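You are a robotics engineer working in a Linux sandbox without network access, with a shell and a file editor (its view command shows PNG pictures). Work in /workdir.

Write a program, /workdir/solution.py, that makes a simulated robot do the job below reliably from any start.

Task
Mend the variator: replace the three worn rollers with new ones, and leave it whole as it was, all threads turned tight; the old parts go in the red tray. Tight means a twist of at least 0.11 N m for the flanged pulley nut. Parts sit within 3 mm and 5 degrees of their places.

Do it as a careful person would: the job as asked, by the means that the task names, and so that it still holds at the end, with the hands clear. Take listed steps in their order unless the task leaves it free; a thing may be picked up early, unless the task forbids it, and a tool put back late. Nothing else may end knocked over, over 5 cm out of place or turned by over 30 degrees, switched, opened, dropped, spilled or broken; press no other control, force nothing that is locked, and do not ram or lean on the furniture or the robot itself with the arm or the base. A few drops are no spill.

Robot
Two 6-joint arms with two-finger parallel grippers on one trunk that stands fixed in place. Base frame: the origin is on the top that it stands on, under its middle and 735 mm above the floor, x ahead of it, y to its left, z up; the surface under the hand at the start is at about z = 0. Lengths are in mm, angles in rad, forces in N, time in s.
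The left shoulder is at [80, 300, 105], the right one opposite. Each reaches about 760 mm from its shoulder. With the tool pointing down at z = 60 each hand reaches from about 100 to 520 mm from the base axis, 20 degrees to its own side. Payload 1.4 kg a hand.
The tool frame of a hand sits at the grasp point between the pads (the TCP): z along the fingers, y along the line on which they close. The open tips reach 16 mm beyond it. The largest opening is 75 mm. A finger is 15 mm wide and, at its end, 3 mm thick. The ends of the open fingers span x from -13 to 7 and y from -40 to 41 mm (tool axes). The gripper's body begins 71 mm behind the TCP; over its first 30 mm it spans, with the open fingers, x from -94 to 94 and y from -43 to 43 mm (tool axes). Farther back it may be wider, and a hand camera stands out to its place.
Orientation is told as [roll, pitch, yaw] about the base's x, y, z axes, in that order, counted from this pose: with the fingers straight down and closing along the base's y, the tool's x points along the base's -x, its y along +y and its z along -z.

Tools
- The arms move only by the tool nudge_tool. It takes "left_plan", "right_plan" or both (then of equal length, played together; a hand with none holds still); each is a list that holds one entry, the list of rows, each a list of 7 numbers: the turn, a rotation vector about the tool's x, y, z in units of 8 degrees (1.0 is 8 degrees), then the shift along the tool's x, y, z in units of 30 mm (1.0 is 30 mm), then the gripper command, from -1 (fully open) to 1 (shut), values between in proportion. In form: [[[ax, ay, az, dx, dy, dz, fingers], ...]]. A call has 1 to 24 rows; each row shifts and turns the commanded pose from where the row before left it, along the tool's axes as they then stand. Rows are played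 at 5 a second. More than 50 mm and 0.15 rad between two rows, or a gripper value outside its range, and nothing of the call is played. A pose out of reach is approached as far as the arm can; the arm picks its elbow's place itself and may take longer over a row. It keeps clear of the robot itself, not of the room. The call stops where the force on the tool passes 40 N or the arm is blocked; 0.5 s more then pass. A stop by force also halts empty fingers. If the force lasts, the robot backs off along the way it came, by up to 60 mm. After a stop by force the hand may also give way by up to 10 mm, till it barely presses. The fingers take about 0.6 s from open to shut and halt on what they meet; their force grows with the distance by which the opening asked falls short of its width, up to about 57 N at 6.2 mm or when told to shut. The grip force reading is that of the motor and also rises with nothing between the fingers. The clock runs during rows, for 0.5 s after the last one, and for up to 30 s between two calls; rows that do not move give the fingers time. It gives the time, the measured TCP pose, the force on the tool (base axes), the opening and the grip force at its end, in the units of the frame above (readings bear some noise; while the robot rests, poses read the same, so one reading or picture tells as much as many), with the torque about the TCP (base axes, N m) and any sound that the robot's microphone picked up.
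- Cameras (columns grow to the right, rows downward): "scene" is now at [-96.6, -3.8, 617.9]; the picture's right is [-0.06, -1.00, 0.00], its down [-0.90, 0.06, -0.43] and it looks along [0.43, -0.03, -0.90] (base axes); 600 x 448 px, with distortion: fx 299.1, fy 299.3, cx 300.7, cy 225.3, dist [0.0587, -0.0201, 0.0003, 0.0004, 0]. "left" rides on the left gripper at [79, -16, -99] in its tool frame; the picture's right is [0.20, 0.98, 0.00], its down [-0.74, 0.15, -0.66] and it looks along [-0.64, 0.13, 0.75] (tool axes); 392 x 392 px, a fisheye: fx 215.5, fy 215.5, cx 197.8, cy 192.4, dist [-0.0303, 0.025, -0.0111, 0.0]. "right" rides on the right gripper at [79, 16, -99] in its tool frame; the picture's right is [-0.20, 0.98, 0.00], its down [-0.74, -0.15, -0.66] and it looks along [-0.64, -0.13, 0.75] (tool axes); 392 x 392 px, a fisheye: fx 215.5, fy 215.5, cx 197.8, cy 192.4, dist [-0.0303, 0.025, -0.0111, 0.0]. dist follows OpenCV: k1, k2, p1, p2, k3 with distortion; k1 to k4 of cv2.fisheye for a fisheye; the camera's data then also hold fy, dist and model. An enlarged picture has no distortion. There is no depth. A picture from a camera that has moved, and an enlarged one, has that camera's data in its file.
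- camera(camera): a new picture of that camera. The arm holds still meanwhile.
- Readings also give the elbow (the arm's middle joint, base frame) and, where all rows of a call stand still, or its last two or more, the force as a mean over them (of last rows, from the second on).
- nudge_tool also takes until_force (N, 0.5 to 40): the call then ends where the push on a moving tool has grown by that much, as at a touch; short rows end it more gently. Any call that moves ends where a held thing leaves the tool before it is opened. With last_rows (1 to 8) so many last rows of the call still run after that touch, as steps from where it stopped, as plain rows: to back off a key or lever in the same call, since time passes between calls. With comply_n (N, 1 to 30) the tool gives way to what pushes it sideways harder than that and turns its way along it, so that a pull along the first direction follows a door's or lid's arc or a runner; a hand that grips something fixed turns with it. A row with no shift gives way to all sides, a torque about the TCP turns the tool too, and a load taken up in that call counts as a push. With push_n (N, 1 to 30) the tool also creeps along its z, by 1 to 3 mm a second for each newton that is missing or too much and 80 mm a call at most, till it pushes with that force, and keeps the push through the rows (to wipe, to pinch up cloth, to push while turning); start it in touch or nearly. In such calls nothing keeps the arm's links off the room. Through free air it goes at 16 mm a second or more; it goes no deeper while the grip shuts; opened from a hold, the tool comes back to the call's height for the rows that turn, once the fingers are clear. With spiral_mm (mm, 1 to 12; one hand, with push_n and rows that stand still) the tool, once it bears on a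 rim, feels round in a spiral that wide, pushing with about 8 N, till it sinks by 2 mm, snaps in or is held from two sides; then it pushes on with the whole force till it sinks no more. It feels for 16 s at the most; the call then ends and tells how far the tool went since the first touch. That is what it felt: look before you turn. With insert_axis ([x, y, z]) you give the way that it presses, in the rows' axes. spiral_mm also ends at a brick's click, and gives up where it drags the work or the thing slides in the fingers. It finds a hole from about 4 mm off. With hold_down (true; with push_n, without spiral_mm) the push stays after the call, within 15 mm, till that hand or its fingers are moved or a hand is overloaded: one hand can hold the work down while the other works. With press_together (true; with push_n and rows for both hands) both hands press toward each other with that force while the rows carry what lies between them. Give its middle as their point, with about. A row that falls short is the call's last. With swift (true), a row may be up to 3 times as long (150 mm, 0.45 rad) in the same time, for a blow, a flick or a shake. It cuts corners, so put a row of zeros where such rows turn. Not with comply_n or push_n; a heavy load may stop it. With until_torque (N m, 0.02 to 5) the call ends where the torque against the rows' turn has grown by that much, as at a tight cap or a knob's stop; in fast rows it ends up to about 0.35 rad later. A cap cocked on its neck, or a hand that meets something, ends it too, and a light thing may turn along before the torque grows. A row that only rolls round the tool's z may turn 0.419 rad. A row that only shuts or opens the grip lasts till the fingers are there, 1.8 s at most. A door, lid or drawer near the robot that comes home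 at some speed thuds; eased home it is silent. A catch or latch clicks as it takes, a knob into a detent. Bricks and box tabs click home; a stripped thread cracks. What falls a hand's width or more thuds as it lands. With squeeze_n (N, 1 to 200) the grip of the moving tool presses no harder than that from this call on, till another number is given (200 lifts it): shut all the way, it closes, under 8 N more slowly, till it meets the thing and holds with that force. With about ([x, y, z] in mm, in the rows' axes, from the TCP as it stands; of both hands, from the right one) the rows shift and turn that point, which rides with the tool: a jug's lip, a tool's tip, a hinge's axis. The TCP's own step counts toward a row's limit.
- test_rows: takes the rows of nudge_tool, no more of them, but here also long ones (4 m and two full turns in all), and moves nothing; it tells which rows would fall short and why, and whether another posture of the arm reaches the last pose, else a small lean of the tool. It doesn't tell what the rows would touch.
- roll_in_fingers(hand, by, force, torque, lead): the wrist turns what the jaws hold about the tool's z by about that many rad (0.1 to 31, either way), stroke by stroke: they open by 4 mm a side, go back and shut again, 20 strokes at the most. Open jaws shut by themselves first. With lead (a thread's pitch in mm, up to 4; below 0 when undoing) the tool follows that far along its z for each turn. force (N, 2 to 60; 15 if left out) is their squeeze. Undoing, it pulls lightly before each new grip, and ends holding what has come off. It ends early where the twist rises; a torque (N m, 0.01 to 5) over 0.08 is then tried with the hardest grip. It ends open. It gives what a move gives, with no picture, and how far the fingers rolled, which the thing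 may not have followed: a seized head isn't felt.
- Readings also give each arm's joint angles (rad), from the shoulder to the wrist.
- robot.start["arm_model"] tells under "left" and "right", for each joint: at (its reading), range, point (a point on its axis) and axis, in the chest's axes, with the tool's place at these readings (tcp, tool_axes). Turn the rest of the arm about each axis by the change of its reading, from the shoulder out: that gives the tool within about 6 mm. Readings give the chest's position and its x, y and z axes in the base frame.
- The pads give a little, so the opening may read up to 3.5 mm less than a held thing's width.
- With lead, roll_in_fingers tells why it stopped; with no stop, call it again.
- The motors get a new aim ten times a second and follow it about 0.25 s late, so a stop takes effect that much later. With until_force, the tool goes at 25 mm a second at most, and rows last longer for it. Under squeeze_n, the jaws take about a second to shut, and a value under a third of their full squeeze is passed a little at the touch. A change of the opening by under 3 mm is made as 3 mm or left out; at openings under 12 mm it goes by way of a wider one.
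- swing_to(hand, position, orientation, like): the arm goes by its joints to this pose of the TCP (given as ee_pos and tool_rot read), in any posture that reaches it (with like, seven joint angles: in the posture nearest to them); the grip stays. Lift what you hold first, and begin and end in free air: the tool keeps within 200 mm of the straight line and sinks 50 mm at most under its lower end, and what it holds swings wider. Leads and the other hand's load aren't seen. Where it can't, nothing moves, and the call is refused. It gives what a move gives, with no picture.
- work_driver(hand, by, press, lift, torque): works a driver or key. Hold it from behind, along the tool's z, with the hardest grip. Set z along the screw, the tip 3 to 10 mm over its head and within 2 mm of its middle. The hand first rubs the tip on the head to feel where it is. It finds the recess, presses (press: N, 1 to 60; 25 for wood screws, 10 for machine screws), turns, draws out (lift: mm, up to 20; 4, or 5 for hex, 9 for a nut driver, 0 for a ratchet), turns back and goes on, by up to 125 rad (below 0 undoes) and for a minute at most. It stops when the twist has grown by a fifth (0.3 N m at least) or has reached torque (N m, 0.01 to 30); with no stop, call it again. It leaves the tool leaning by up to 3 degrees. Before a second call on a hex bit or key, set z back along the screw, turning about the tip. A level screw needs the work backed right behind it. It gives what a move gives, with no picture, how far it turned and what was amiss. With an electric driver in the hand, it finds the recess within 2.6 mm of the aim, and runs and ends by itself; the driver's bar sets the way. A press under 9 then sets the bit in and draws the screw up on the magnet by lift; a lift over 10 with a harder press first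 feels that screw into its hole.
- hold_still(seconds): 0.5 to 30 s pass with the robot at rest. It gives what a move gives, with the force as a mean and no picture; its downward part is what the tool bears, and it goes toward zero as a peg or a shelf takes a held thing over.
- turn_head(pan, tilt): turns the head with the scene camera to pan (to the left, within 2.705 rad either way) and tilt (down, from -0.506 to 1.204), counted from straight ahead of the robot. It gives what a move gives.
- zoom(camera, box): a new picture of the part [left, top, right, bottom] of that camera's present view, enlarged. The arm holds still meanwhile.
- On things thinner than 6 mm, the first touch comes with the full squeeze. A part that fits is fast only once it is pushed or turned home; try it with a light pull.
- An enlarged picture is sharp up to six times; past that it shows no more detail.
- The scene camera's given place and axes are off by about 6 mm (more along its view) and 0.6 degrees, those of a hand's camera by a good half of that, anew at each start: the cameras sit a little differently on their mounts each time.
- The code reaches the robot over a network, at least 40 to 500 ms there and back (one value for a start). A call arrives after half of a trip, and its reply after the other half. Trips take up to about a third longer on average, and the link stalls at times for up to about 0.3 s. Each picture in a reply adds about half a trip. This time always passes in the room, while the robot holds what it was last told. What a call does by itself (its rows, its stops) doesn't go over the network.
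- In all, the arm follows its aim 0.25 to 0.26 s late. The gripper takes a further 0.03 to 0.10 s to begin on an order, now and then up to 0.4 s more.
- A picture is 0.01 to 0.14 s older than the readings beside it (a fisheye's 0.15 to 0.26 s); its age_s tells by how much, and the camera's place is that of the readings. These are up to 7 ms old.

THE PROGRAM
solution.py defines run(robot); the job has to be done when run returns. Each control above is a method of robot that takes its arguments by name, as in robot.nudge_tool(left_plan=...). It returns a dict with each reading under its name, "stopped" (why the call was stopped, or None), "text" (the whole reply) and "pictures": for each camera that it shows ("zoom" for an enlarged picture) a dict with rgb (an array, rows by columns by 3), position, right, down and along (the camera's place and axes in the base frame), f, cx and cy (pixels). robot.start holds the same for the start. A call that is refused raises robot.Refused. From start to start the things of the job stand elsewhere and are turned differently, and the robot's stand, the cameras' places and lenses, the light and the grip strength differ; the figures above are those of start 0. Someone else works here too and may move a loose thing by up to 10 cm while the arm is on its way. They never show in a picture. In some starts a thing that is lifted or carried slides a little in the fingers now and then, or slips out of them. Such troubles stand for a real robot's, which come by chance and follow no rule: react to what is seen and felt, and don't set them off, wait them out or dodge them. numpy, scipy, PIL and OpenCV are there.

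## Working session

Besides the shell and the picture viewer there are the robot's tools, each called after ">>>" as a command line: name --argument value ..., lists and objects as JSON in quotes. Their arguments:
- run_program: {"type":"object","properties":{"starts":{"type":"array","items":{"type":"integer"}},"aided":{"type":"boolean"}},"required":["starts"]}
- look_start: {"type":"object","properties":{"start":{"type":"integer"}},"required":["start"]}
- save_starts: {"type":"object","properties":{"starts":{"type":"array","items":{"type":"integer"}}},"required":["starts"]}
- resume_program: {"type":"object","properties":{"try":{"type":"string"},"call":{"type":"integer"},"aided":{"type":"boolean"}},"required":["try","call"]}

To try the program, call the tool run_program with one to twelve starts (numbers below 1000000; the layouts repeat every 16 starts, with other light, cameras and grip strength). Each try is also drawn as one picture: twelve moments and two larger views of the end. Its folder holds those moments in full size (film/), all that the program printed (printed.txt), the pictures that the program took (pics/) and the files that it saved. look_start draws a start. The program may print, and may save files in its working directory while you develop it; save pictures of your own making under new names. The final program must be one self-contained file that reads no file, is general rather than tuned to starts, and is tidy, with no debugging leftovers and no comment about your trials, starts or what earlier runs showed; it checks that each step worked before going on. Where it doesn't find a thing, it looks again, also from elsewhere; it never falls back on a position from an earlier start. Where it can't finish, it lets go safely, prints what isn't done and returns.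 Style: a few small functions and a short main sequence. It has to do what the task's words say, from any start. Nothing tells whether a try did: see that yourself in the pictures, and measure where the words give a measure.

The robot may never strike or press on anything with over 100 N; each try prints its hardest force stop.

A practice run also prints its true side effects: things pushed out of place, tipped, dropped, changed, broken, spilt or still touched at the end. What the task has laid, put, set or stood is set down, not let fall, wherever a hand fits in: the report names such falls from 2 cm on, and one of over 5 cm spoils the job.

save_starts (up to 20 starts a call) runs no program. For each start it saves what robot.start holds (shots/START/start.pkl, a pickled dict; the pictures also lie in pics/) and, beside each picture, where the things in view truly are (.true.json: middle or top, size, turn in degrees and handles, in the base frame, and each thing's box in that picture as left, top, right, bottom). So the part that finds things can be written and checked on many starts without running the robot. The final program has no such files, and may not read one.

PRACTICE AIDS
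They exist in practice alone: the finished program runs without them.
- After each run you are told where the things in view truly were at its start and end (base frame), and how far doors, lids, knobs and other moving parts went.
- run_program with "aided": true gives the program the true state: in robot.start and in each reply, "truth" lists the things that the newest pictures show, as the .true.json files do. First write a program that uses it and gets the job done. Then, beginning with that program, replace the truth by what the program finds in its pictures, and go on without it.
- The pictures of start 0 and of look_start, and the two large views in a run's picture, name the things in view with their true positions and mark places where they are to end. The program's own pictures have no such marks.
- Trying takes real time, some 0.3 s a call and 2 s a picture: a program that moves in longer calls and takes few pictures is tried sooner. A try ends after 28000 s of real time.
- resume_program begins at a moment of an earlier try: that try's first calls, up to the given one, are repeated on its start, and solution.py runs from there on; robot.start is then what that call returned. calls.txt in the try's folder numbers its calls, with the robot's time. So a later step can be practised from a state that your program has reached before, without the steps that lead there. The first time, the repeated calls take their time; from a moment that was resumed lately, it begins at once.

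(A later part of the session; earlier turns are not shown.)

>>> run_program --starts '[0]' --aided true

```text
start 0: the program ran to its end; ended at 6 s after 13 calls; force stops 0; side effects: none; picture: runs/003_start0/film.png
truly, at the start (base frame, mm): finned sheave middle [225.0, 30.0, 33.0], turned -90.0 degrees; sliding sheave middle [225.0, 30.0, 67.0], turned -90.0 degrees; green roller middle [348.0, 93.0, 10.0], turned -156.0 degrees; green roller middle [339.0, 137.0, 8.0], turned 68.0 degrees; green roller middle [65.0, 63.0, 10.0], turned 146.0 degrees; dark ramp plate middle [224.0, 30.0, 89.0], turned -90.0 degrees; flanged pulley nut middle [225.0, 30.0, 108.0], turned -90.0 degrees; red tray top [290.0, -164.0, 4.0], turned -83.0 degrees; new spark plug middle [310.0, 310.0, 39.0], turned -90.0 degrees; red plug boot middle [312.0, 360.0, 40.0], turned 0.0 degrees; tall head nut middle [320.0, 410.0, 32.0], turned -90.0 degrees; thick head washer middle [235.0, 310.0, 27.0], turned -90.0 degrees; tall head nut middle [275.0, 410.0, 32.0], turned -90.0 degrees; thick head washer middle [235.0, 360.0, 27.0], turned -90.0 degrees; tall head nut middle [320.0, 460.0, 32.0], turned -90.0 degrees; wooden peg board middle [250.0, 385.0, 15.0], turned -90.0 degrees
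truly, at the end (base frame, mm): finned sheave middle [225.0, 30.0, 33.0], turned -90.0 degrees; sliding sheave middle [225.0, 30.0, 67.0], turned -90.0 degrees; green roller middle [348.0, 93.0, 10.0], turned -156.0 degrees; green roller middle [339.0, 137.0, 8.0], turned 68.0 degrees; green roller middle [65.0, 63.0, 10.0], turned 146.0 degrees; dark ramp plate middle [224.0, 30.0, 89.0], turned -90.0 degrees; flanged pulley nut middle [225.0, 30.0, 108.0], turned -90.0 degrees; red tray top [290.0, -164.0, 4.0], turned -83.0 degrees; new spark plug middle [310.0, 310.0, 39.0], turned -90.0 degrees; red plug boot middle [312.0, 360.0, 40.0], turned 0.0 degrees; tall head nut middle [320.0, 410.0, 32.0], turned -90.0 degrees; thick head washer middle [235.0, 310.0, 27.0], turned -90.0 degrees; tall head nut middle [275.0, 410.0, 32.0], turned -90.0 degrees; thick head washer middle [235.0, 360.0, 27.0], turned -90.0 degrees; tall head nut middle [320.0, 460.0, 32.0], turned -90.0 degrees; wooden peg board middle [250.0, 385.0, 15.0], turned -90.0 degrees
: array([-0.9028,  0.0554, -0.4266]), 'along': array([ 0.4258, -0.0261, -0.9045]), 'f': 2434.5, 'cx': -311.9, 'cy': 1678.4, 'age_s': 0.089, 'rgb': (447, 600, 3)}
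{'position': array([-96.6,  -3.8, 617.9]), 'right': array([-0.0612, -0.9981,  0.    ]), 'down': array([-0.9028,  0.0554, -0.4266]), 'along': array([ 0.4258, -0.0261, -0.9045]), 'f': 2591.4, 'cx': 777.0, 'cy': 1379.5, 'age_s': 0.107, 'rgb': (447, 600, 3)}
{'position': array([-96.6,  -3.8, 617.9]), 'right': array([-0.0612, -0.9981,  0.    ]), 'down': array([-0.9028,  0.0554, -0.4266]), 'along': array([ 0.4258, -0.0261, -0.9045]), 'f': 2585.6, 'cx': 220.7, 'cy': 1378.3, 'age_s': 0.112, 'rgb': (447, 600, 3)}
{'position': array([-96.6,  -3.8, 617.9]), 'right': array([-0.0612, -0.9981,  0.    ]), 'down': array([-0.9028,  0.0554, -0.4266]), 'along': array([ 0.4258, -0.0261, -0.9045]), 'f': 2597.3, 'cx': -293.3, 'cy': 1381.1, 'age_s': 0.097, 'rgb': (447, 600, 3)}
{'position': array([-96.6,  -3.8, 617.9]), 'right': array([-0.0612, -0.9981,  0.    ]), 'down': array([-0.9028,  0.0554, -0.4266]), 'along': array([ 0.4258, -0.0261, -0.9045]), 'f': 2582.6, 'cx': 734.5, 'cy': 1026.6, 'age_s': 0.102, 'rgb': (447, 600, 3)}
{'position': array([-96.6,  -3.8, 617.9]), 'right': array([-0.0612, -0.9981,  0.    ]), 'down': array([-0.9028,  0.0554, -0.4266]), 'along': array([ 0.4258, -0.0261, -0.9045]), 'f': 2573.9, 'cx': 220.4, 'cy': 1024.5, 'age_s': 0.086, 'rgb': (447, 600, 3)}
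{'position': array([-96.6,  -3.8, 617.9]), 'right': array([-0.0612, -0.9981,  0.    ]), 'down': array([-0.9028,  0.0554, -0.4266]), 'along': array([ 0.4258, -0.0261, -0.9045]), 'f': 2591.4, 'cx': -294.7, 'cy': 1028.0, 'age_s': 0.105, 'rgb': (447, 600, 3)}
{'position': array([-96.6,  -3.8, 617.9]), 'right': array([-0.0612, -0.9981,  0.    ]), 'down': array([-0.9028,  0.0554, -0.4266]), 'along': array([ 0.4258, -0.0261, -0.9045]), 'f': 1576.6, 'cx': 421.7, 'cy': 316.7, 'age_s': 0.1, 'rgb': (447, 600, 3)}
{'position': array([-96.6,  -3.8, 617.9]), 'right': array([-0.0612, -0.9981,  0.    ]), 'down': array([-0.9028,  0.0554, -0.4266]), 'along': array([ 0.4258, -0.0261, -0.9045]), 'f': 1578.1, 'cx': 735.5, 'cy': 343.0, 'age_s': 0.108, 'rgb': (447, 600, 3)}
{'position': array([-96.6,  -3.8, 617.9]), 'right': array([-0.0612, -0.9981,  0.    ]), 'down': array([-0.9028,  0.0554, -0.4266]), 'along': array([ 0.4258, -0.0261, -0.9045]), 'f': 1790.0, 'cx': -52.7, 'cy': 478.1, 'age_s': 0.103, 'rgb': (447, 600, 3)}
5.98 times; it has an f, cx and cy of its own
```

```bash
cd /workdir; ls runs/003_start0 runs/003_start0/pics; cat runs/003_start0/calls.txt; python3 -c "
from PIL import Image
import glob
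f=sorted(glob.glob('runs/003_start0/pics/*zoom*.png'))
print(f)
W=Image.new('RGB',(1800,447*3))
for i in range(9): W.paste(Image.open(f[i+1]),((i%3)*600,(i//3)*447))
W.save('pics/sheet.png')
W=Image.new('RGB',(1800,447))
for i in range(3): W.paste(Image.open(f[i+10]),((i%3)*600,(i//3)*447))
W.save('pics/sheet2.png')
"
```

```text
runs/003_start0:
calls.txt
film
film.png
pics
printed.txt
solution.py

runs/003_start0/pics:
000_left.json
000_left.png
000_right.json
000_right.png
000_scene.json
000_scene.png
001_zoom.json
001_zoom.png
002_zoom.json
002_zoom.png
003_zoom.json
003_zoom.png
004_zoom.json
004_zoom.png
005_zoom.json
005_zoom.png
006_zoom.json
006_zoom.png
007_zoom.json
007_zoom.png
008_zoom.json
008_zoom.png
009_zoom.json
009_zoom.png
010_zoom.json
010_zoom.png
011_zoom.json
011_zoom.png
012_zoom.json
012_zoom.png
013_zoom.json
013_zoom.png
1 0.2 s zoom
2 0.6 s zoom
3 1.0 s zoom
4 1.4 s zoom
5 1.9 s zoom
6 2.3 s zoom
7 2.7 s zoom
8 3.2 s zoom
9 3.6 s zoom
10 4.0 s zoom
11 4.4 s zoom
12 4.8 s zoom
13 5.3 s zoom
['runs/003_start0/pics/001_zoom.png', 'runs/003_start0/pics/002_zoom.png', 'runs/003_start0/pics/003_zoom.png', 'runs/003_start0/pics/004_zoom.png', 'runs/003_start0/pics/005_zoom.png', 'runs/003_start0/pics/006_zoom.png', 'runs/003_start0/pics/007_zoom.png', 'runs/003_start0/pics/008_zoom.png', 'runs/003_start0/pics/009_zoom.png', 'runs/003_start0/pics/010_zoom.png', 'runs/003_start0/pics/011_zoom.png', 'runs/003_start0/pics/012_zoom.png', 'runs/003_start0/pics/013_zoom.png']
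```

View /workdir/pics/sheet.png

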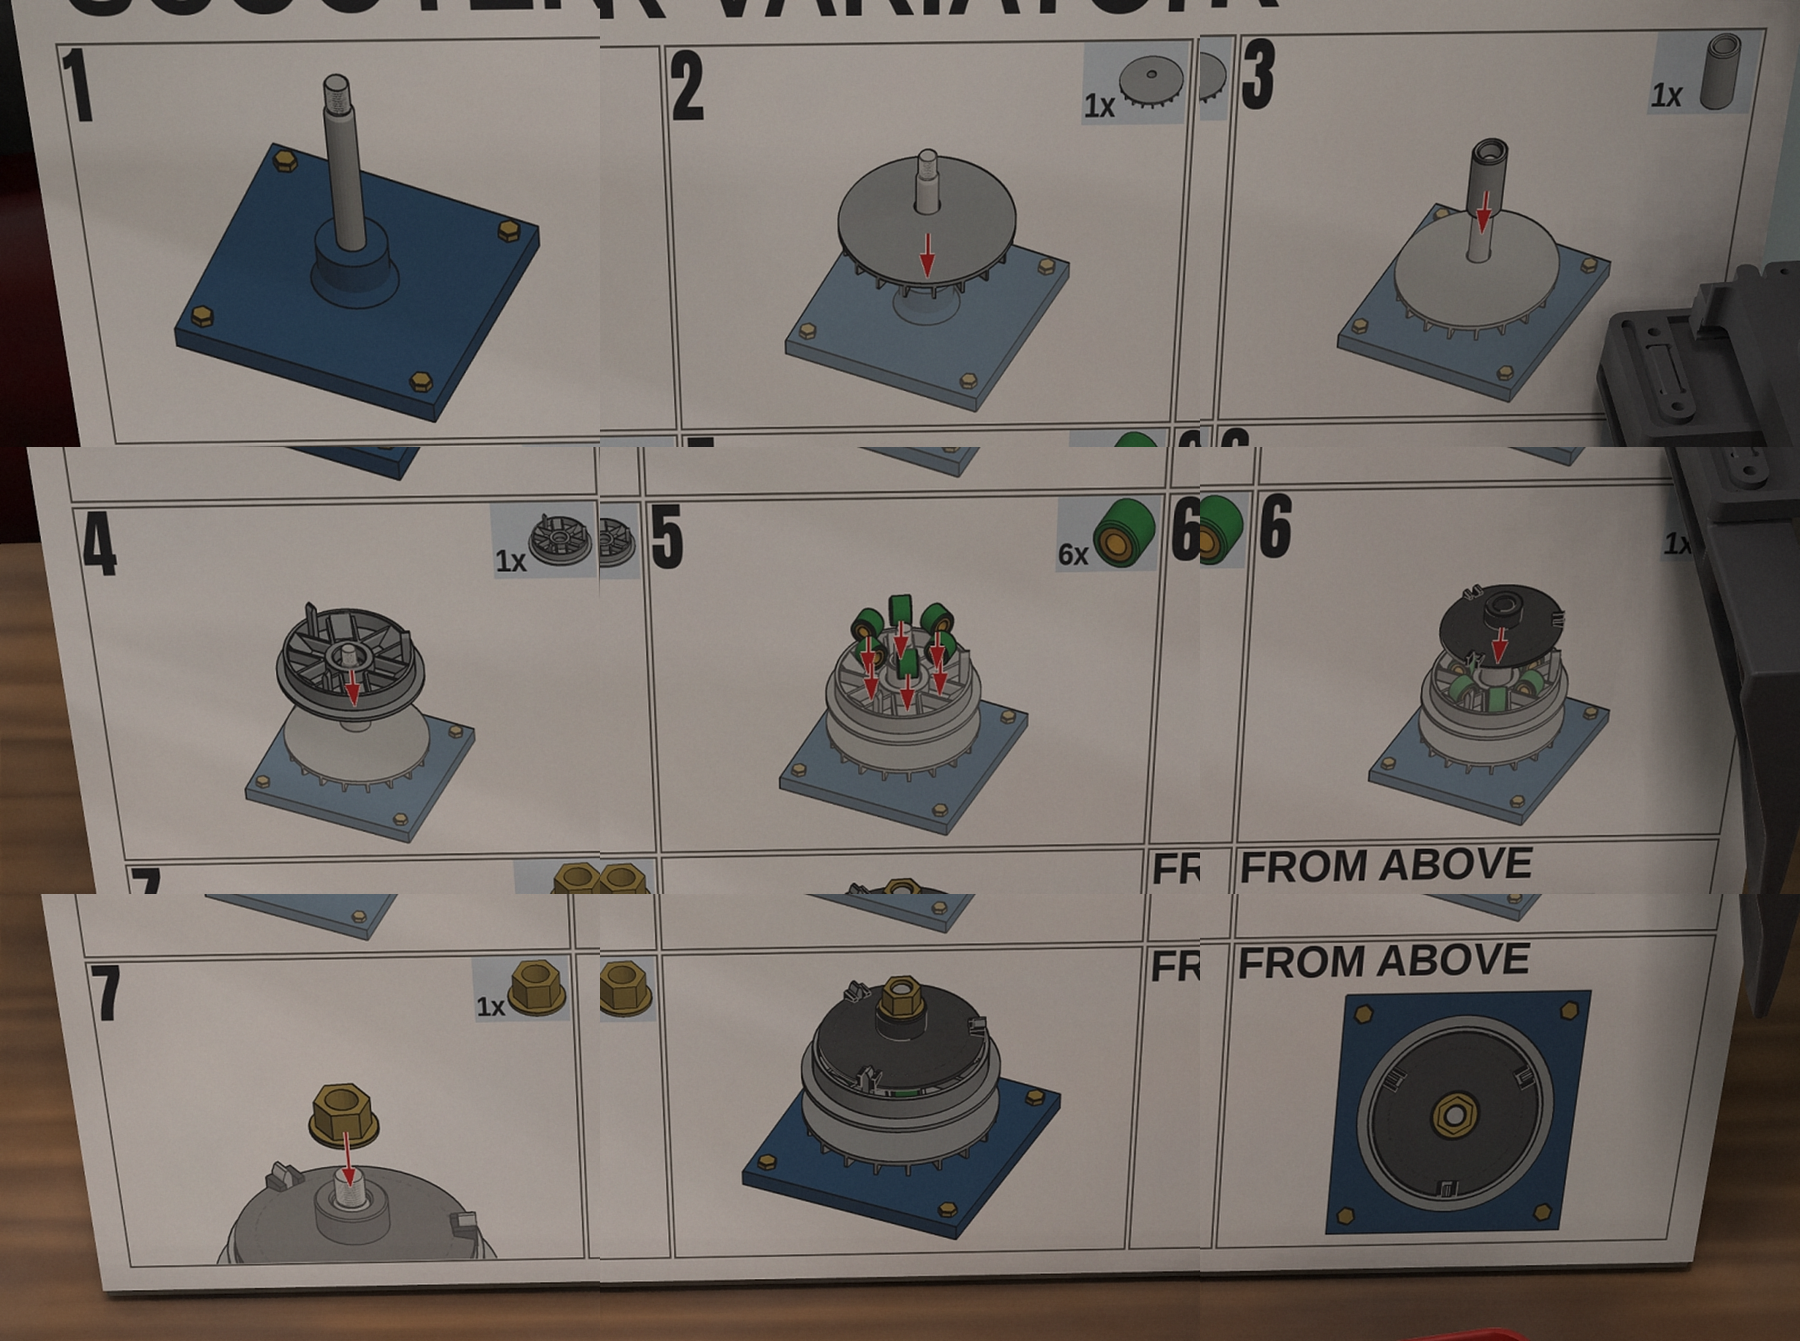

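View /workdir/pics/sheet2.png

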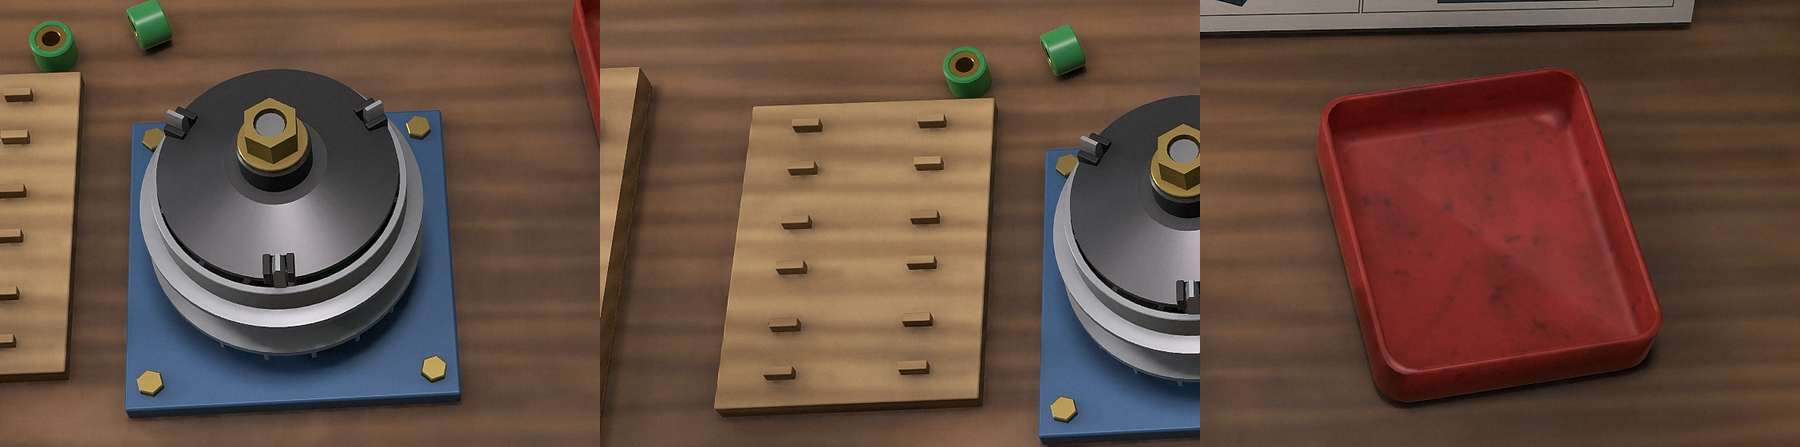

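```bash
cd /workdir; mkdir -p dev
cat > dev/kin.py <<'E'
import numpy as np, pickle
from scipy.spatial.transform import Rotation as Rot
from scipy.optimize import least_squares
def fk(m,q,chest=np.array([0,0,105.])):
    R=np.eye(3); t=np.zeros(3); pts=[]
    for a,p,q0,qi in zip(m['axis'],m['point'],m['at'],q):
        a=np.array(a);p=np.array(p)
        pts.append(R@p+t+chest)
        if not a.any(): continue
        Ri=Rot.from_rotvec(a/np.linalg.norm(a)*(qi-q0)).as_matrix()
        t=R@(p-Ri@p)+t; R=R@Ri
    return R@np.array(m['tcp'])+t+chest, R@np.array(m['tool_axes']).T, pts
DOWN=np.diag([-1.,1,-1])
def ik(m,p,R,q0=None):
    idx=[0,1,3,4,5,6]
    q=np.array(m['at'] if q0 is None else q0,float)
    rg=np.array(m['range'])[idx]
    def f(x):
        q[idx]=x
        pp,RR,_=fk(m,q)
        return np.r_[pp-p,200*Rot.from_matrix(RR@R.T).as_rotvec()]
    s=least_squares(f,np.clip(q[idx],rg[:,0]+1e-3,rg[:,1]-1e-3),bounds=(rg[:,0],rg[:,1]))
    q[idx]=s.x
    return q,np.linalg.norm(s.fun)
if __name__=='__main__':
    d=pickle.load(open('shots/0/start.pkl','rb')); m=d['arm_model']['left']
    print(fk(m,m['at']))
    for r in [100,150,200,250,300,350,400,450,500,550]:
        row=[]
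        for z in [15,60,100,120,140,150,160,170,180,200]:
            q,e=ik(m,np.array([60+r,297,z]),DOWN)
            row.append(f'{q[4]:.2f}/{e:4.1f}')
        print(r,row)
E
python3 dev/kin.py; head -c 3000 runs/003_start0/printed.txt
```

```text
(array([397.5, 296.4, 122.9]), array([[-0.9999, -0.0022, -0.0126],
       [-0.0021,  1.    , -0.0051],
       [ 0.0126, -0.0051, -0.9999]]), [array([ 60. , 300. ,  64.1]), array([ 80. , 299.8, 105. ]), array([ 80. , 299.8, 105. ]), array([193. , 299.1, 343.6]), array([444.5, 297.3, 362.6]), array([483.1, 297.1, 288.1]), array([443.1, 297.2, 253.3])])
100 ['0.97/ 0.0', '1.18/ 0.0', '1.35/ 0.0', '1.43/ 0.0', '1.50/ 0.0', '1.54/ 0.1', '1.54/ 8.2', '1.54/16.1', '1.54/23.9', '1.54/39.4']
150 ['0.89/ 0.0', '1.09/ 0.0', '1.26/ 0.0', '1.34/ 0.0', '1.42/ 0.0', '1.46/ 0.0', '1.50/ 0.0', '1.54/ 0.1', '1.54/ 7.9', '1.54/23.2']
200 ['0.86/ 0.0', '1.06/ 0.0', '1.22/ 0.0', '1.30/ 0.0', '1.38/ 0.0', '1.42/ 0.0', '1.46/ 0.0', '1.50/ 0.0', '1.54/ 0.6', '1.54/15.1']
250 ['0.88/ 0.0', '1.06/ 0.0', '1.22/ 0.0', '1.30/ 0.0', '1.38/ 0.0', '1.42/ 0.0', '1.46/ 0.0', '1.50/ 0.0', '1.54/ 0.8', '1.54/14.1']
300 ['0.93/ 0.0', '1.10/ 0.0', '1.26/ 0.0', '1.34/ 0.0', '1.42/ 0.0', '1.46/ 0.0', '1.50/ 0.0', '1.54/ 0.8', '1.54/ 6.8', '1.54/18.9']
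350 ['1.02/ 0.0', '1.18/ 0.0', '1.33/ 0.0', '1.42/ 0.0', '1.50/ 0.0', '1.54/ 1.3', '1.54/ 6.5', '1.54/11.9', '1.54/17.3', '1.54/28.2']
400 ['1.15/ 0.0', '1.31/ 0.0', '1.48/ 0.0', '1.54/ 3.5', '1.54/12.5', '1.54/17.2', '1.54/21.9', '1.54/26.7', '1.54/31.6', '1.54/41.5']
450 ['1.36/ 0.0', '1.54/ 2.9', '1.54/16.6', '1.54/24.2', '1.54/32.2', '1.54/36.4', '1.54/40.6', '1.54/44.9', '1.54/49.3', '1.54/58.3']
500 ['1.54/19.4', '1.54/29.9', '1.54/41.7', '1.54/48.3', '1.54/55.4', '1.54/59.1', '1.54/62.8', '1.54/66.7', '1.54/70.7', '1.54/78.9']
550 ['1.42/50.8', '1.47/60.1', '1.50/70.4', '1.52/76.2', '1.53/82.4', '1.53/85.7', '1.54/89.0', '1.54/92.5', '1.54/96.1', '1.54/103.5']
dict_keys(['stopped', 'text', 'time', 'left_ee_pos', 'left_tool_rot', 'left_ft_force', 'left_ft_torque', 'left_gripper_width', 'left_grip_force', 'left_joint angles', 'left_elbow', 'right_ee_pos', 'right_tool_rot', 'right_ft_force', 'right_ft_torque', 'right_gripper_width', 'right_grip_force', 'right_joint angles', 'right_elbow', 'chest position', 'chest axes', 'head pan, tilt', 'truth', 'pictures', 'arm_model'])
[{'name': 'finned sheave', 'centre': [225.0, 30.0, 33.0], 'size': [115.0, 115.0, 23.0], 'yaw': -90.0, 'tilt': 0, 'foot_top_z': [21.0, 44.0]}, {'name': 'sliding sheave', 'centre': [225.0, 30.0, 67.0], 'size': [115.0, 115.0, 45.0], 'yaw': -90.0, 'tilt': 0, 'foot_top_z': [44.0, 89.0]}, {'name': 'green roller', 'centre': [348.0, 93.0, 10.0], 'size': [20.0, 15.0, 20.0], 'yaw': -156.0, 'tilt': 0, 'foot_top_z': [0.0, 20.0]}, {'name': 'green roller', 'centre': [339.0, 137.0, 8.0], 'size': [20.0, 15.0, 20.0], 'yaw': 68.0, 'tilt': 90, 'foot_top_z': [0.0, 15.0]}, {'name': 'green roller', 'centre': [65.0, 63.0, 10.0], 'size': [20.0, 15.0, 20.0], 'yaw': 146.0, 'tilt': 0, 'foot_top_z': [0.0, 20.0]}, {'name': 'dark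 ramp plate', 'centre': [224.0, 30.0, 89.0], 'size': [95.0, 95.0, 24.0], 'yaw': -90.0, 'tilt': 0, 'foot_top_z': [77.0, 101.0]}, {'name': 'flanged pulley nut', 'centre': [225.0, 30.0, 108.0], 'size': [27.0, 26.0, 14.0], 'yaw': -90.0, 'tilt': 0, 'foot_top_z': [101.0, 115.0]}, {'name': 'red tray', 'top': [290.0, -164.0, 4.0], 'size': [100.0, 120.0], 'yaw': -83.0}, {'name': 'new spark plug', 'centre': [310.0, 310.0, 39.0], 'size': [21.0, 24.0, 70.0], 'yaw': -90.0, 'tilt': 0, 'foot_top_z': [4.0, 74.0]}, {'name': 'red plug boot', 'centre': [312.0, 360.0, 40.0], 'size': [44.0, 20.0, 47.0], 'yaw': 0.0, 'tilt': 0, 'foot_top_z': [16.0, 63.0]}, {'name': 'tall head nut', 'centre': [320.0, 410.0, 32.0], 'size': [13.0, 15.0, 32.0], 'yaw': -90.0, 'tilt': 0, 'foot_top_z': [16.0, 48.0]}, {'name': 'thick head washer', 'centre': [235.0, 310.0, 27.0], 'size': [16.0, 16.0, 2.0], 'yaw': -90.0, 'tilt': 0, 'foot_top_z': [26.0, 28.0]}, {'name': 'tall head nut', 'centre': [275.0, 410.0, 32.0], 'size': [13.0, 15.0, 32.0], 'yaw': -90.0, 'tilt': 0, 'foot_top_z': [16.0, 48.0]}, {'name': 'thick head washer', 'centre': [235.0, 360.0, 27.0], 'size': [16.0, 16.0, 2.0], 'yaw': -90.0, 'tilt': 0, 'foot_top_z': [26.0, 28.0]}, {'name': 'tall head nut', 'centre': [320.0, 460.0, 32.0], 'size': [13.0, 15.0, 32.0], 'yaw': -90.0, 'tilt': 0, 'foot_top_z': [16.0, 48.0]}, {'name': 'wooden peg board', 'centre': [250.0, 385.0, 15.0], 'size': [200.0, 190.0, 30.0], 'yaw': -90.0, 'tilt': 0, 'foot_top_z': [0.0, 30.0]}]
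{'position': array([-96.6,  -3.8, 617.9]), 'right': array([-0.0612, -0.9981,  0.    ]), 'down': array([-0.9028,  0.0554, -0.4266]), 'along': array([ 0.4258, -0.0261, -0.9045]), 'f': 823.7, 'cx': 275.0, 'cy': 604.0, 'age_s': 0.091, 'rgb': (447, 600, 3)}
{'position': array([-96.6,  -3.8, 617.9]), 'right': array([-0.0612, -0.9981,  0.    ]), 'down': array([-0.9028,  0.0554, -0.4266]
```

```bash
cd /workdir; cat > dev/base.py <<'E'
import numpy as np, pickle
from scipy.spatial.transform import Rotation as Rot
np.set_printoptions(precision=2,suppress=True,linewidth=200)
DOWN=np.diag([-1.,1,-1])
def rpy2R(r): return Rot.from_euler('xyz',r).as_matrix()@DOWN
def R2rpy(R): return Rot.from_matrix(R@DOWN).as_euler('xyz')
def rv(v): return Rot.from_rotvec(v).as_matrix()
def lg(R): return Rot.from_matrix(R).as_rotvec()
def Rz(a): return rv([0,0,a])
class Arm:
    def __init__(s,robot,side):
        s.robot=robot; s.side=side; s.r=robot.start; s.grip=-1.; s.log=[]
    @property
    def p(s): return np.array(s.r[s.side+'_ee_pos'],float)
    @property
    def R(s): return rpy2R(s.r[s.side+'_tool_rot'])
    @property
    def q(s): return np.array(s.r[s.side+'_joint angles'])
    def show(s,tag=''):
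        r=s.r;h=s.side
        print(tag,'t',r['time'],'p',s.p,'rpy',np.degrees(r[h+'_tool_rot']),'F',r[h+'_ft_force'],'T',r[h+'_ft_torque'],'w',r[h+'_gripper_width'],r[h+'_grip_force'],'q',list(r[h+'_joint angles']),r['stopped'] or '')
    def rows(s,rows,**kw):
        s.r=s.robot.nudge_tool(**{s.side+'_plan':[[[float(x) for x in r] for r in rows]]},**kw); return s.r
    def shift(s,d,w=(0,0,0),step=25,astep=0.12,rest=0,**kw):
        d=np.array(d,float);w=np.array(w,float)
        n=int(max(1,np.ceil(np.linalg.norm(d)/step),np.ceil(np.linalg.norm(w)/astep)))
        R=s.R; rows=[]
        for i in range(n):
            rows.append(np.r_[R.T@w/n/np.radians(8),R.T@d/n/30,s.grip]); R=rv(w/n)@R
        rows+= [[0]*6+[s.grip]]*rest
        for i in range(0,len(rows),24): s.rows(rows[i:i+24],**kw)
        return s.r
    def to(s,p,R,**kw):
        return s.shift(np.array(p)-s.p,lg(R@s.R.T),**kw)
E
cat > solution.py <<'E'
import sys,os; sys.path.insert(0,'/workdir/dev')
from base import *
def run(robot):
    print(os.getcwd())
    a=Arm(robot,'left'); a.show('start')
    for i in range(3): a.rows([[0]*6+[-1]]); a.show('zero')
    print(a.r['text']); print(a.r['pictures'].keys())
    for i in range(8): a.shift([0,0,1]); a.show('up1')
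    for i in range(8): a.shift([0,0,-1]); a.show('dn1')
    for i in range(8): a.shift([0,-1,0]); a.show('y-1')
    for i in range(8): a.shift([0,1,0]); a.show('y+1')
    for i in range(8): a.shift([-1,0,0]); a.show('x-1')
    a.to([260,250,160],DOWN); a.show('a')
    a.to([260,250,160],DOWN); a.show('a')
    a.to([260,250,160],DOWN); a.show('a')
    a.to([225,30,160],Rz(-1)@DOWN); a.show('b')
    a.to([225,30,160],Rz(-1)@DOWN); a.show('b')
    a.to([225,30,160],Rz(-1)@DOWN); a.show('b')
    robot.camera(camera='left');robot.camera(camera='scene')
    robot.zoom(camera='left',box=[100,50,300,250])
    robot.zoom(camera='scene',box=[200,120,340,260])
E
```

```text
(no output)
```

>>> run_program --starts '[0]' --aided true

```text
start 0: the program ran to its end; ended at 54 s after 53 calls; force stops 0; side effects: none; picture: runs/004_start0/film.png
truly, at the start (base frame, mm): finned sheave middle [225.0, 30.0, 33.0], turned -90.0 degrees; sliding sheave middle [225.0, 30.0, 67.0], turned -90.0 degrees; green roller middle [348.0, 93.0, 10.0], turned -156.0 degrees; green roller middle [339.0, 137.0, 8.0], turned 68.0 degrees; green roller middle [65.0, 63.0, 10.0], turned 146.0 degrees; dark ramp plate middle [224.0, 30.0, 89.0], turned -90.0 degrees; flanged pulley nut middle [225.0, 30.0, 108.0], turned -90.0 degrees; red tray top [290.0, -164.0, 4.0], turned -83.0 degrees; new spark plug middle [310.0, 310.0, 39.0], turned -90.0 degrees; red plug boot middle [312.0, 360.0, 40.0], turned 0.0 degrees; tall head nut middle [320.0, 410.0, 32.0], turned -90.0 degrees; thick head washer middle [235.0, 310.0, 27.0], turned -90.0 degrees; tall head nut middle [275.0, 410.0, 32.0], turned -90.0 degrees; thick head washer middle [235.0, 360.0, 27.0],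 turned -90.0 degrees; tall head nut middle [320.0, 460.0, 32.0], turned -90.0 degrees; wooden peg board middle [250.0, 385.0, 15.0], turned -90.0 degrees
truly, at the end (base frame, mm): finned sheave middle [225.0, 30.0, 33.0], turned -90.0 degrees; sliding sheave middle [225.0, 30.0, 67.0], turned -90.0 degrees; green roller middle [348.0, 93.0, 10.0], turned -156.0 degrees; green roller middle [339.0, 137.0, 8.0], turned 68.0 degrees; green roller middle [65.0, 63.0, 10.0], turned 146.0 degrees; dark ramp plate middle [224.0, 30.0, 89.0], turned -90.0 degrees; flanged pulley nut middle [225.0, 30.0, 108.0], turned -90.0 degrees; red tray top [290.0, -164.0, 4.0], turned -83.0 degrees; red tray middle [290.0, -164.0, 14.0], turned -83.0 degrees; wooden roller cradle middle [250.0, 179.0, 8.0], turned -91.0 degrees; variator leaflet middle [499.0, -64.0, 133.0], turned -92.0 degrees; thick head washer middle [235.0, 310.0, 27.0], turned -90.0 degrees; black fin damper middle [185.0, 310.0, 16.0], turned -90.0 degrees; new spark plug middle [310.0, 310.0, 39.0], turned -90.0 degrees; wooden peg board middle [250.0, 385.0, 15.0], turned -90.0 degrees; thick head washer middle [235.0, 460.0, 27.0], turned -90.0 degrees
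 [-0.29  0.8   0.17] F [0.9, 0.4, 0.2] T [0.0, 0.04, 0.01] w 75.1 0.0 q [0.014, 0.442, 0.0, 1.292, 1.421, 1.566, 0.017] 
y+1 t 35.2 p [397.1 295.1 123.7] rpy [-0.29  0.8   0.17] F [-0.5, 0.1, -0.9] T [0.01, 0.02, 0.01] w 75.1 0.0 q [0.01, 0.443, 0.0, 1.292, 1.422, 1.566, 0.014] 
x-1 t 36.2 p [397.  295.  123.5] rpy [-0.29  0.8   0.17] F [3.5, -1.2, 1.8] T [0.0, 0.02, 0.03] w 75.1 0.0 q [0.01, 0.442, 0.0, 1.292, 1.422, 1.566, 0.014] 
x-1 t 37.2 p [396.7 295.  123.2] rpy [-0.29  0.92  0.17] F [3.1, 0.8, 1.8] T [-0.04, 0.06, 0.01] w 75.1 0.1 q [0.01, 0.442, 0.0, 1.293, 1.422, 1.566, 0.014] 
x-1 t 38.2 p [395.5 295.1 121.8] rpy [-0.29  1.09  0.17] F [5.3, 0.0, 2.9] T [0.03, 0.06, -0.01] w 75.1 0.0 q [0.01, 0.442, 0.0, 1.3, 1.419, 1.566, 0.014] 
x-1 t 39.2 p [394.4 295.  120.7] rpy [-0.29  1.43  0.17] F [2.3, -0.5, 0.8] T [-0.01, 0.04, 0.02] w 75.1 0.2 q [0.01, 0.44, 0.0, 1.307, 1.419, 1.566, 0.014] 
x-1 t 40.2 p [393.  295.2 120.9] rpy [-0.29  1.43  0.17] F [5.9, -0.7, 1.8] T [-0.04, 0.01, 0.01] w 75.1 0.1 q [0.01, 0.435, 0.0, 1.316, 1.415, 1.566, 0.014] 
x-1 t 41.2 p [391.8 295.1 120.6] rpy [-0.29  1.43  0.17] F [4.5, -0.7, 1.5] T [0.01, 0.01, 0.04] w 75.1 0.1 q [0.01, 0.429, 0.0, 1.323, 1.414, 1.566, 0.014] 
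x-1 t 42.2 p [391.3 295.2 120.9] rpy [-0.29  1.32  0.17] F [6.1, -0.6, 1.9] T [0.02, 0.08, 0.05] w 75.1 0.0 q [0.01, 0.428, 0.0, 1.326, 1.412, 1.566, 0.014] 
x-1 t 43.2 p [389.9 295.3 120.3] rpy [-0.29  1.43  0.17] F [3.4, 0.5, 0.7] T [-0.01, 0.02, 0.02] w 75.1 0.0 q [0.01, 0.421, 0.0, 1.337, 1.408, 1.566, 0.014] 
a t 45.2 p [262.  251.3 160.9] rpy [-0.29 -0.57 -0.17] F [1.6, 0.0, 1.0] T [-0.03, -0.02, -0.03] w 75.1 0.0 q [0.194, -0.082, 0.0, 1.761, 1.452, 1.567, 0.19] 
a t 46.2 p [259.4 249.5 159.7] rpy [-0.11 -0.17  0.29] F [2.8, 0.0, 0.9] T [-0.02, 0.0, -0.02] w 75.1 0.2 q [0.204, -0.086, 0.0, 1.768, 1.454, 1.571, 0.209] 
a t 47.1 p [259.2 250.  159.7] rpy [ 0.11 -0.17  0.11] F [0.7, 0.2, -0.1] T [0.0, 0.02, -0.02] w 75.1 0.1 q [0.206, -0.086, 0.0, 1.768, 1.456, 1.574, 0.206] 
b t 49.7 p [220.7  31.9 160.1] rpy [  0.     0.23 -57.18] F [-2.1, 3.9, -2.8] T [-0.02, -0.01, 0.01] w 75.1 0.1 q [1.026, 0.346, 0.0, 1.278, 1.52, 1.571, 0.028] 
b t 50.7 p [224.2  29.3 159.8] rpy [  0.    -0.11 -57.58] F [-1.5, 1.6, -1.6] T [0.0, 0.0, 0.02] w 75.1 0.1 q [1.023, 0.358, 0.0, 1.262, 1.52, 1.571, 0.017] 
b t 51.7 p [225.2  29.9 160.6] rpy [  0.    -0.23 -57.58] F [-1.8, 1.9, -0.8] T [-0.02, -0.01, 0.01] w 75.1 0.1 q [1.019, 0.358, 0.0, 1.258, 1.522, 1.571, 0.016]
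```

```bash
cd /workdir; head -60 runs/004_start0/printed.txt | cut -c1-150; ls runs/004_start0/pics | tail -12; python3 -c "
from PIL import Image
import glob
f=sorted(glob.glob('runs/004_start0/pics/*.png'))[-4:]
W=Image.new('RGB',(1200,900))
for i in range(4): W.paste(Image.open(f[i]),((i%2)*600,(i//2)*450))
W.save('pics/a.png')"
```

```text
/workdir/runs/004_start0
start t 0.0 p [397.5 296.4 123. ] rpy [-0.29  0.69  0.11] F [1.0, -0.7, -0.2] T [0.01, -0.01, -0.03] w 75.1 0.1 q [0.007, 0.442, 0.0, 1.293, 1.419, 1.
zero t 1.4 p [397.5 296.2 123. ] rpy [-0.29  0.69  0.11] F [-0.6, 0.8, -0.2] T [-0.02, 0.07, -0.01] w 75.1 0.1 q [0.007, 0.442, 0.0, 1.293, 1.419, 1.5
zero t 2.4 p [397.5 296.2 123. ] rpy [-0.29  0.69  0.11] F [1.1, 1.2, -0.3] T [0.04, 0.02, 0.0] w 75.1 0.0 q [0.007, 0.442, 0.0, 1.293, 1.419, 1.566, 
zero t 3.4 p [397.5 296.2 123. ] rpy [-0.29  0.69  0.11] F [0.3, -0.3, -0.3] T [0.01, 0.02, -0.01] w 75.1 0.1 q [0.007, 0.442, 0.0, 1.293, 1.419, 1.56
time: 3.4
left_ee_pos: [397.5, 296.2, 123.0]
left_tool_rot: [-0.005, 0.012, 0.002]
left_ft_force: [0.3, -0.3, -0.3]
left_mean force: [-0.26, -0.12, -0.06]
left_ft_torque: [0.01, 0.02, -0.01]
left_gripper_width: 75.1
left_grip_force: 0.1
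left_joint angles: [0.007, 0.442, 0.0, 1.293, 1.419, 1.566, 0.009]
left_elbow: [193.1, 299.0, 344.0]
right_ee_pos: [396.7, -295.9, 125.9]
right_tool_rot: [0.011, 0.016, 0.0]
right_ft_force: [-0.2, 0.2, 0.0]
right_mean force: [0.26, 0.22, 0.25]
right_ft_torque: [-0.01, 0.0, -0.03]
right_gripper_width: 75.1
right_grip_force: 0.1
right_joint angles: [0.007, 0.443, 0.0, 1.281, 1.433, 1.56, 0.007]
right_elbow: [193.2, -299.0, 342.9]
left joints allow a turn about the tool's z of: [2.094, -2.094]
chest position: [0.0, 0.1, 105.0]
chest axes: [[1.0, 0.0, 0.0], [0.0, 1.0, 0.0], [0.0, 0.0, 1.0]]
head pan, tilt: [-0.061, 1.131]
dict_keys([])
up1 t 4.4 p [397.3 296.1 123.1] rpy [-0.29  0.8   0.11] F [-1.1, -0.3, 0.4] T [0.0, 0.0, 0.0] w 75.1 0.0 q [0.007, 0.442, 0.0, 1.293, 1.419, 1.566, 0.
up1 t 5.4 p [396.7 296.  123.1] rpy [-0.29  0.86  0.11] F [-1.6, 0.3, -1.8] T [0.01, -0.05, -0.03] w 75.1 0.1 q [0.007, 0.442, 0.0, 1.293, 1.422, 1.56
up1 t 6.3 p [397.1 296.  124.8] rpy [-0.29  0.8   0.11] F [-1.6, 0.3, -0.2] T [-0.03, 0.0, -0.01] w 75.1 0.0 q [0.009, 0.442, 0.0, 1.286, 1.428, 1.566
up1 t 7.3 p [396.6 296.  125. ] rpy [-0.29  0.86  0.11] F [-1.0, -0.1, -0.8] T [-0.04, 0.01, -0.02] w 75.1 0.0 q [0.009, 0.442, 0.0, 1.285, 1.429, 1.5
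up1 t 8.3 p [397.  296.6 126.9] rpy [-0.29  0.8   0.11] F [-1.9, -0.9, -1.0] T [0.02, -0.01, -0.04] w 75.1 0.1 q [0.007, 0.442, 0.0, 1.278, 1.435, 1.5
up1 t 9.3 p [397.3 296.1 128.3] rpy [-0.29  0.69  0.11] F [-2.2, -0.4, -2.1] T [0.0, -0.03, 0.02] w 75.1 0.1 q [0.007, 0.442, 0.0, 1.271, 1.44, 1.566,
up1 t 10.3 p [397.2 296.1 128.4] rpy [-0.29  0.69  0.11] F [-1.9, 0.1, -1.0] T [0.01, -0.02, -0.01] w 75.1 0.1 q [0.009, 0.442, 0.0, 1.271, 1.44, 1.56
up1 t 11.3 p [396.8 295.9 130.5] rpy [-0.29  0.69  0.11] F [-4.8, -0.1, -2.5] T [-0.01, -0.03, 0.02] w 75.1 0.0 q [0.009, 0.443, 0.0, 1.264, 1.449, 1.
dn1 t 12.3 p [397.1 296.  130.4] rpy [-0.29  0.57  0.11] F [-3.0, -1.2, -1.2] T [0.0, -0.06, 0.01] w 75.1 0.0 q [0.009, 0.443, 0.0, 1.264, 1.447, 1.56
dn1 t 13.2 p [397.3 296.  130.4] rpy [-0.29  0.57  0.11] F [-1.2, 0.3, -0.2] T [0.0, -0.01, -0.01] w 75.1 0.1 q [0.009, 0.443, 0.0, 1.264, 1.445, 1.56
dn1 t 14.3 p [397.8 296.1 130.1] rpy [-0.29  0.52  0.11] F [0.6, 0.6, 0.5] T [0.0, -0.02, -0.08] w 75.1 0.0 q [0.009, 0.442, 0.0, 1.264, 1.443, 1.566,
dn1 t 15.3 p [398.2 296.1 129.6] rpy [-0.29  0.4   0.11] F [0.7, -0.3, 1.8] T [0.0, 0.03, -0.02] w 75.1 0.1 q [0.009, 0.443, 0.0, 1.265, 1.442, 1.566,
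dn1 t 16.3 p [397.1 296.  127.2] rpy [-0.29  0.69  0.11] F [1.3, 0.1, 1.5] T [-0.03, 0.01, 0.01] w 75.1 0.1 q [0.009, 0.442, 0.0, 1.278, 1.435, 1.566,
dn1 t 17.4 p [397.3 296.  127. ] rpy [-0.29  0.69  0.11] F [0.0, -0.1, 0.6] T [0.02, 0.06, -0.01] w 75.1 0.1 q [0.009, 0.443, 0.0, 1.278, 1.433, 1.566
dn1 t 18.4 p [397.2 296.  125.2] rpy [-0.29  0.69  0.11] F [1.1, 0.5, 0.8] T [0.02, 0.04, -0.02] w 75.1 0.1 q [0.009, 0.442, 0.0, 1.285, 1.428, 1.566,
dn1 t 19.4 p [397.6 296.1 124.5] rpy [-0.29  0.69  0.11] F [2.0, -1.3, 1.6] T [0.0, 0.03, 0.02] w 75.1 0.0 q [0.007, 0.443, 0.0, 1.286, 1.424, 1.566, 
y-1 t 20.4 p [397.4 296.  124.6] rpy [-0.29  0.69  0.11] F [1.6, 0.6, 1.1] T [0.01, 0.02, -0.01] w 75.1 0.1 q [0.009, 0.443, 0.0, 1.286, 1.424, 1.566,
y-1 t 21.4 p [397.1 295.  123.9] rpy [-0.29  0.8   0.  ] F [-0.6, 0.3, -0.3] T [0.01, 0.02, -0.03] w 75.1 0.0 q [0.01, 0.443, 0.0, 1.29, 1.422, 1.566,
y-1 t 22.4 p [397.2 294.5 123.9] rpy [-0.29  0.74  0.11] F [1.0, 0.3, 0.9] T [0.01, 0.01, -0.05] w 75.1 0.0 q [0.012, 0.442, 0.0, 1.29, 1.422, 1.566, 
y-1 t 23.4 p [397.4 293.8 123.8] rpy [-0.29  0.74  0.11] F [2.2, -0.5, 0.7] T [0.01, 0.0, -0.07] w 75.1 0.1 q [0.014, 0.442, 0.0, 1.29, 1.422, 1.566, 
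y-1 t 24.3 p [397.3 293.1 123.8] rpy [-0.29  0.74  0.11] F [1.1, 0.6, 0.0] T [-0.02, 0.03, -0.03] w 75.1 0.0 q [0.016, 0.442, 0.0, 1.29, 1.422, 1.566,
y-1 t 25.3 p [397.3 291.6 123.5] rpy [-0.29  0.74  0.11] F [0.8, 1.1, 0.8] T [0.02, 0.07, -0.03] w 75.1 0.1 q [0.019, 0.442, 0.0, 1.29, 1.422, 1.566, 
y-1 t 26.3 p [397.3 291.1 123.5] rpy [-0.29  0.74  0.  ] F [1.7, -0.1, 0.7] T [0.0, 0.02, 0.01] w 75.1 0.1 q [0.021, 0.442, 0.0, 1.29, 1.422, 1.566, 0
y-1 t 27.3 p [397.1 290.1 123.6] rpy [-0.29  0.74  0.  ] F [0.8, 1.0, 0.5] T [0.03, 0.02, -0.03] w 75.1 0.1 q [0.023, 0.442, 0.0, 1.29, 1.422, 1.566, 
y+1 t 28.3 p [397.1 290.2 123.6] rpy [-0.29  0.8   0.  ] F [0.6, -0.1, 0.7] T [-0.04, 0.05, -0.07] w 75.1 0.1 q [0.023, 0.442, 0.0, 1.292, 1.422, 1.56
y+1 t 29.3 p [397.1 290.6 123.6] rpy [-0.29  0.8   0.06] F [1.7, 0.7, 1.3] T [-0.01, 0.02, 0.0] w 75.1 0.1 q [0.021, 0.442, 0.0, 1.292, 1.422, 1.566, 
y+1 t 30.3 p [397.1 291.1 123.5] rpy [-0.29  0.8   0.17] F [0.3, 0.2, 0.0] T [0.0, 0.04, 0.02] w 75.1 0.1 q [0.021, 0.442, 0.0, 1.292, 1.422, 1.566, 0
y+1 t 31.3 p [397.1 291.6 123.5] rpy [-0.29  0.8   0.17] F [-0.7, 0.0, 0.0] T [-0.03, 0.02, 0.0] w 75.1 0.0 q [0.019, 0.443, 0.0, 1.292, 1.422, 1.566,
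y+1 t 32.3 p [397.4 292.4 123.7] rpy [-0.34  0.69  0.23] F [2.2, -0.5, 0.8] T [0.01, 0.03, -0.02] w 75.1 0.0 q [0.017, 0.442, 0.0, 1.292, 1.421, 1.566
y+1 t 33.3 p [397.3 293.  123.5] rpy [-0.29  0.8   0.17] F [0.3, 0.4, 0.6] T [0.01, 0.03, 0.0] w 75.1 0.0 q [0.016, 0.442, 0.0, 1.292, 1.421, 1.566, 0
y+1 t 34.2 p [397.4 294.  123.7] rpy [-0.29  0.8   0.17] F [0.9, 0.4, 0.2] T [0.0, 0.04, 0.01] w 75.1 0.0 q [0.014, 0.442, 0.0, 1.292, 1.421, 1.566, 0
000_right.json
000_right.png
000_scene.json
000_scene.png
059_left.json
059_left.png
060_scene.json
060_scene.png
061_zoom.json
061_zoom.png
062_zoom.json
062_zoom.png
```

View /workdir/pics/a.png

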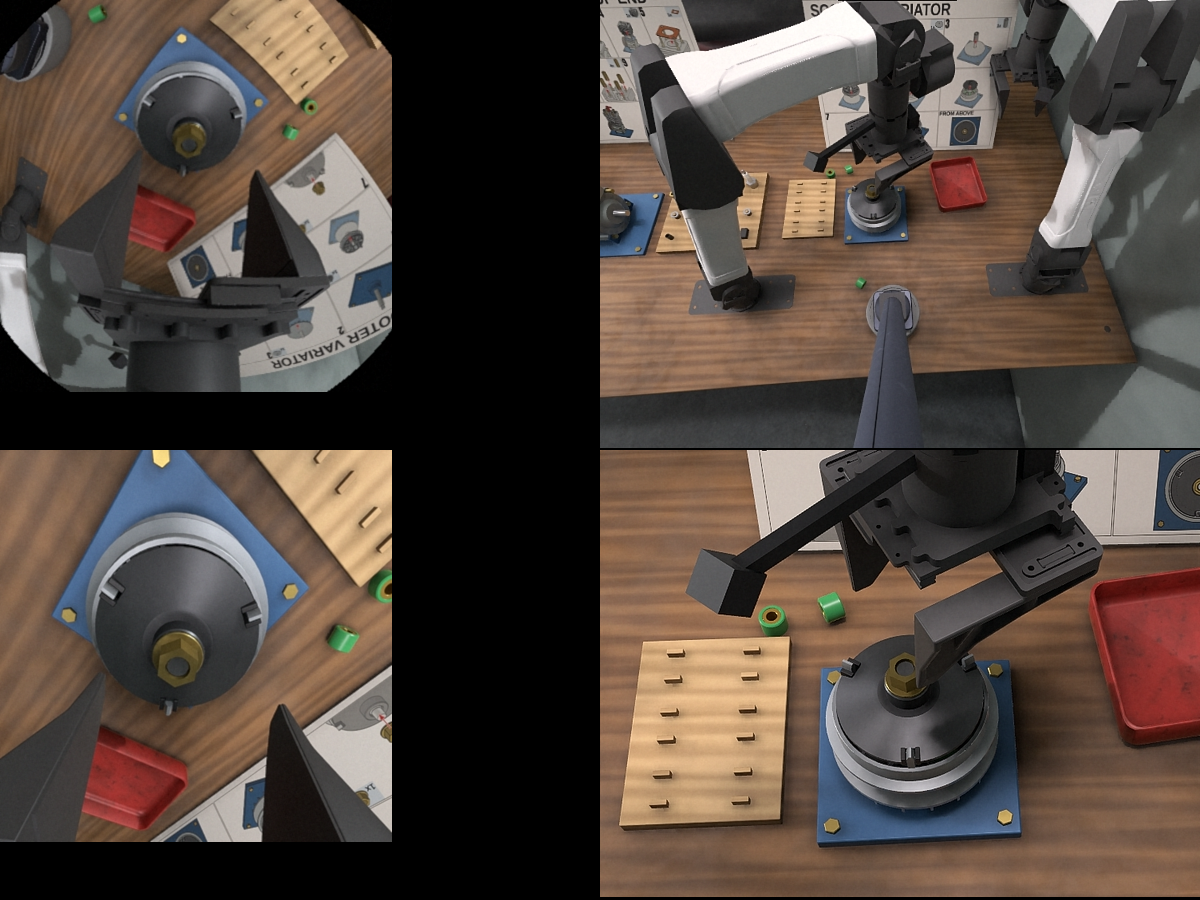

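```bash
cd /workdir
cat >> dev/base.py <<'E'
class Rec:
    """records every call and reply"""
    def __init__(s,robot): s._r=robot; s.start=robot.start; s.Refused=robot.Refused; s.log=[('start',{},robot.start)]
    def __getattr__(s,n):
        f=getattr(s._r,n)
        def g(**kw):
            r=f(**kw); s.log.append((n,kw,r)); return r
        return g
    def save(s): pickle.dump(s.log,open('log.pkl','wb'))
E
cat > solution.py <<'E'
import sys,os; sys.path.insert(0,'/workdir/dev')
from base import *
def run(robot):
    robot=Rec(robot)
    a=Arm(robot,'left')
    r=robot.zoom(camera='scene',box=[235,165,320,250]); print(r.keys())
    a.to([260,250,160],DOWN); 
    for g in [-1,-0.3,0.3,1]:
        a.grip=g; a.rows([[0]*6+[g]]*3); a.show('g')
        robot.zoom(camera='left',box=[110,110,290,290])
        robot.zoom(camera='scene',box=[100,60,250,210])
    robot.zoom(camera='left',box=[165,135,231,201])
    a.grip=-1
    for p,y in [([225,30,160],-1),([225,30,160],-0.3),([225,30,160],0.5),([225,30,160],-1.8),([225,30,140],-1)]:
        a.to(p,Rz(y)@DOWN);a.to(p,Rz(y)@DOWN); a.show('b')
        robot.zoom(camera='left',box=[90,10,290,210])
    robot.zoom(camera='left',box=[155,115,235,195])
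    a.to([225,30,160],Rz(-1)@DOWN)
    a.to([170,130,160],Rz(-1)@DOWN)
    a.to([170,130,70],Rz(-1)@DOWN)
    robot.camera(camera='left')
    robot.zoom(camera='left',box=[120,160,280,320])
    robot.save()
E
```

```text
(no output)
```

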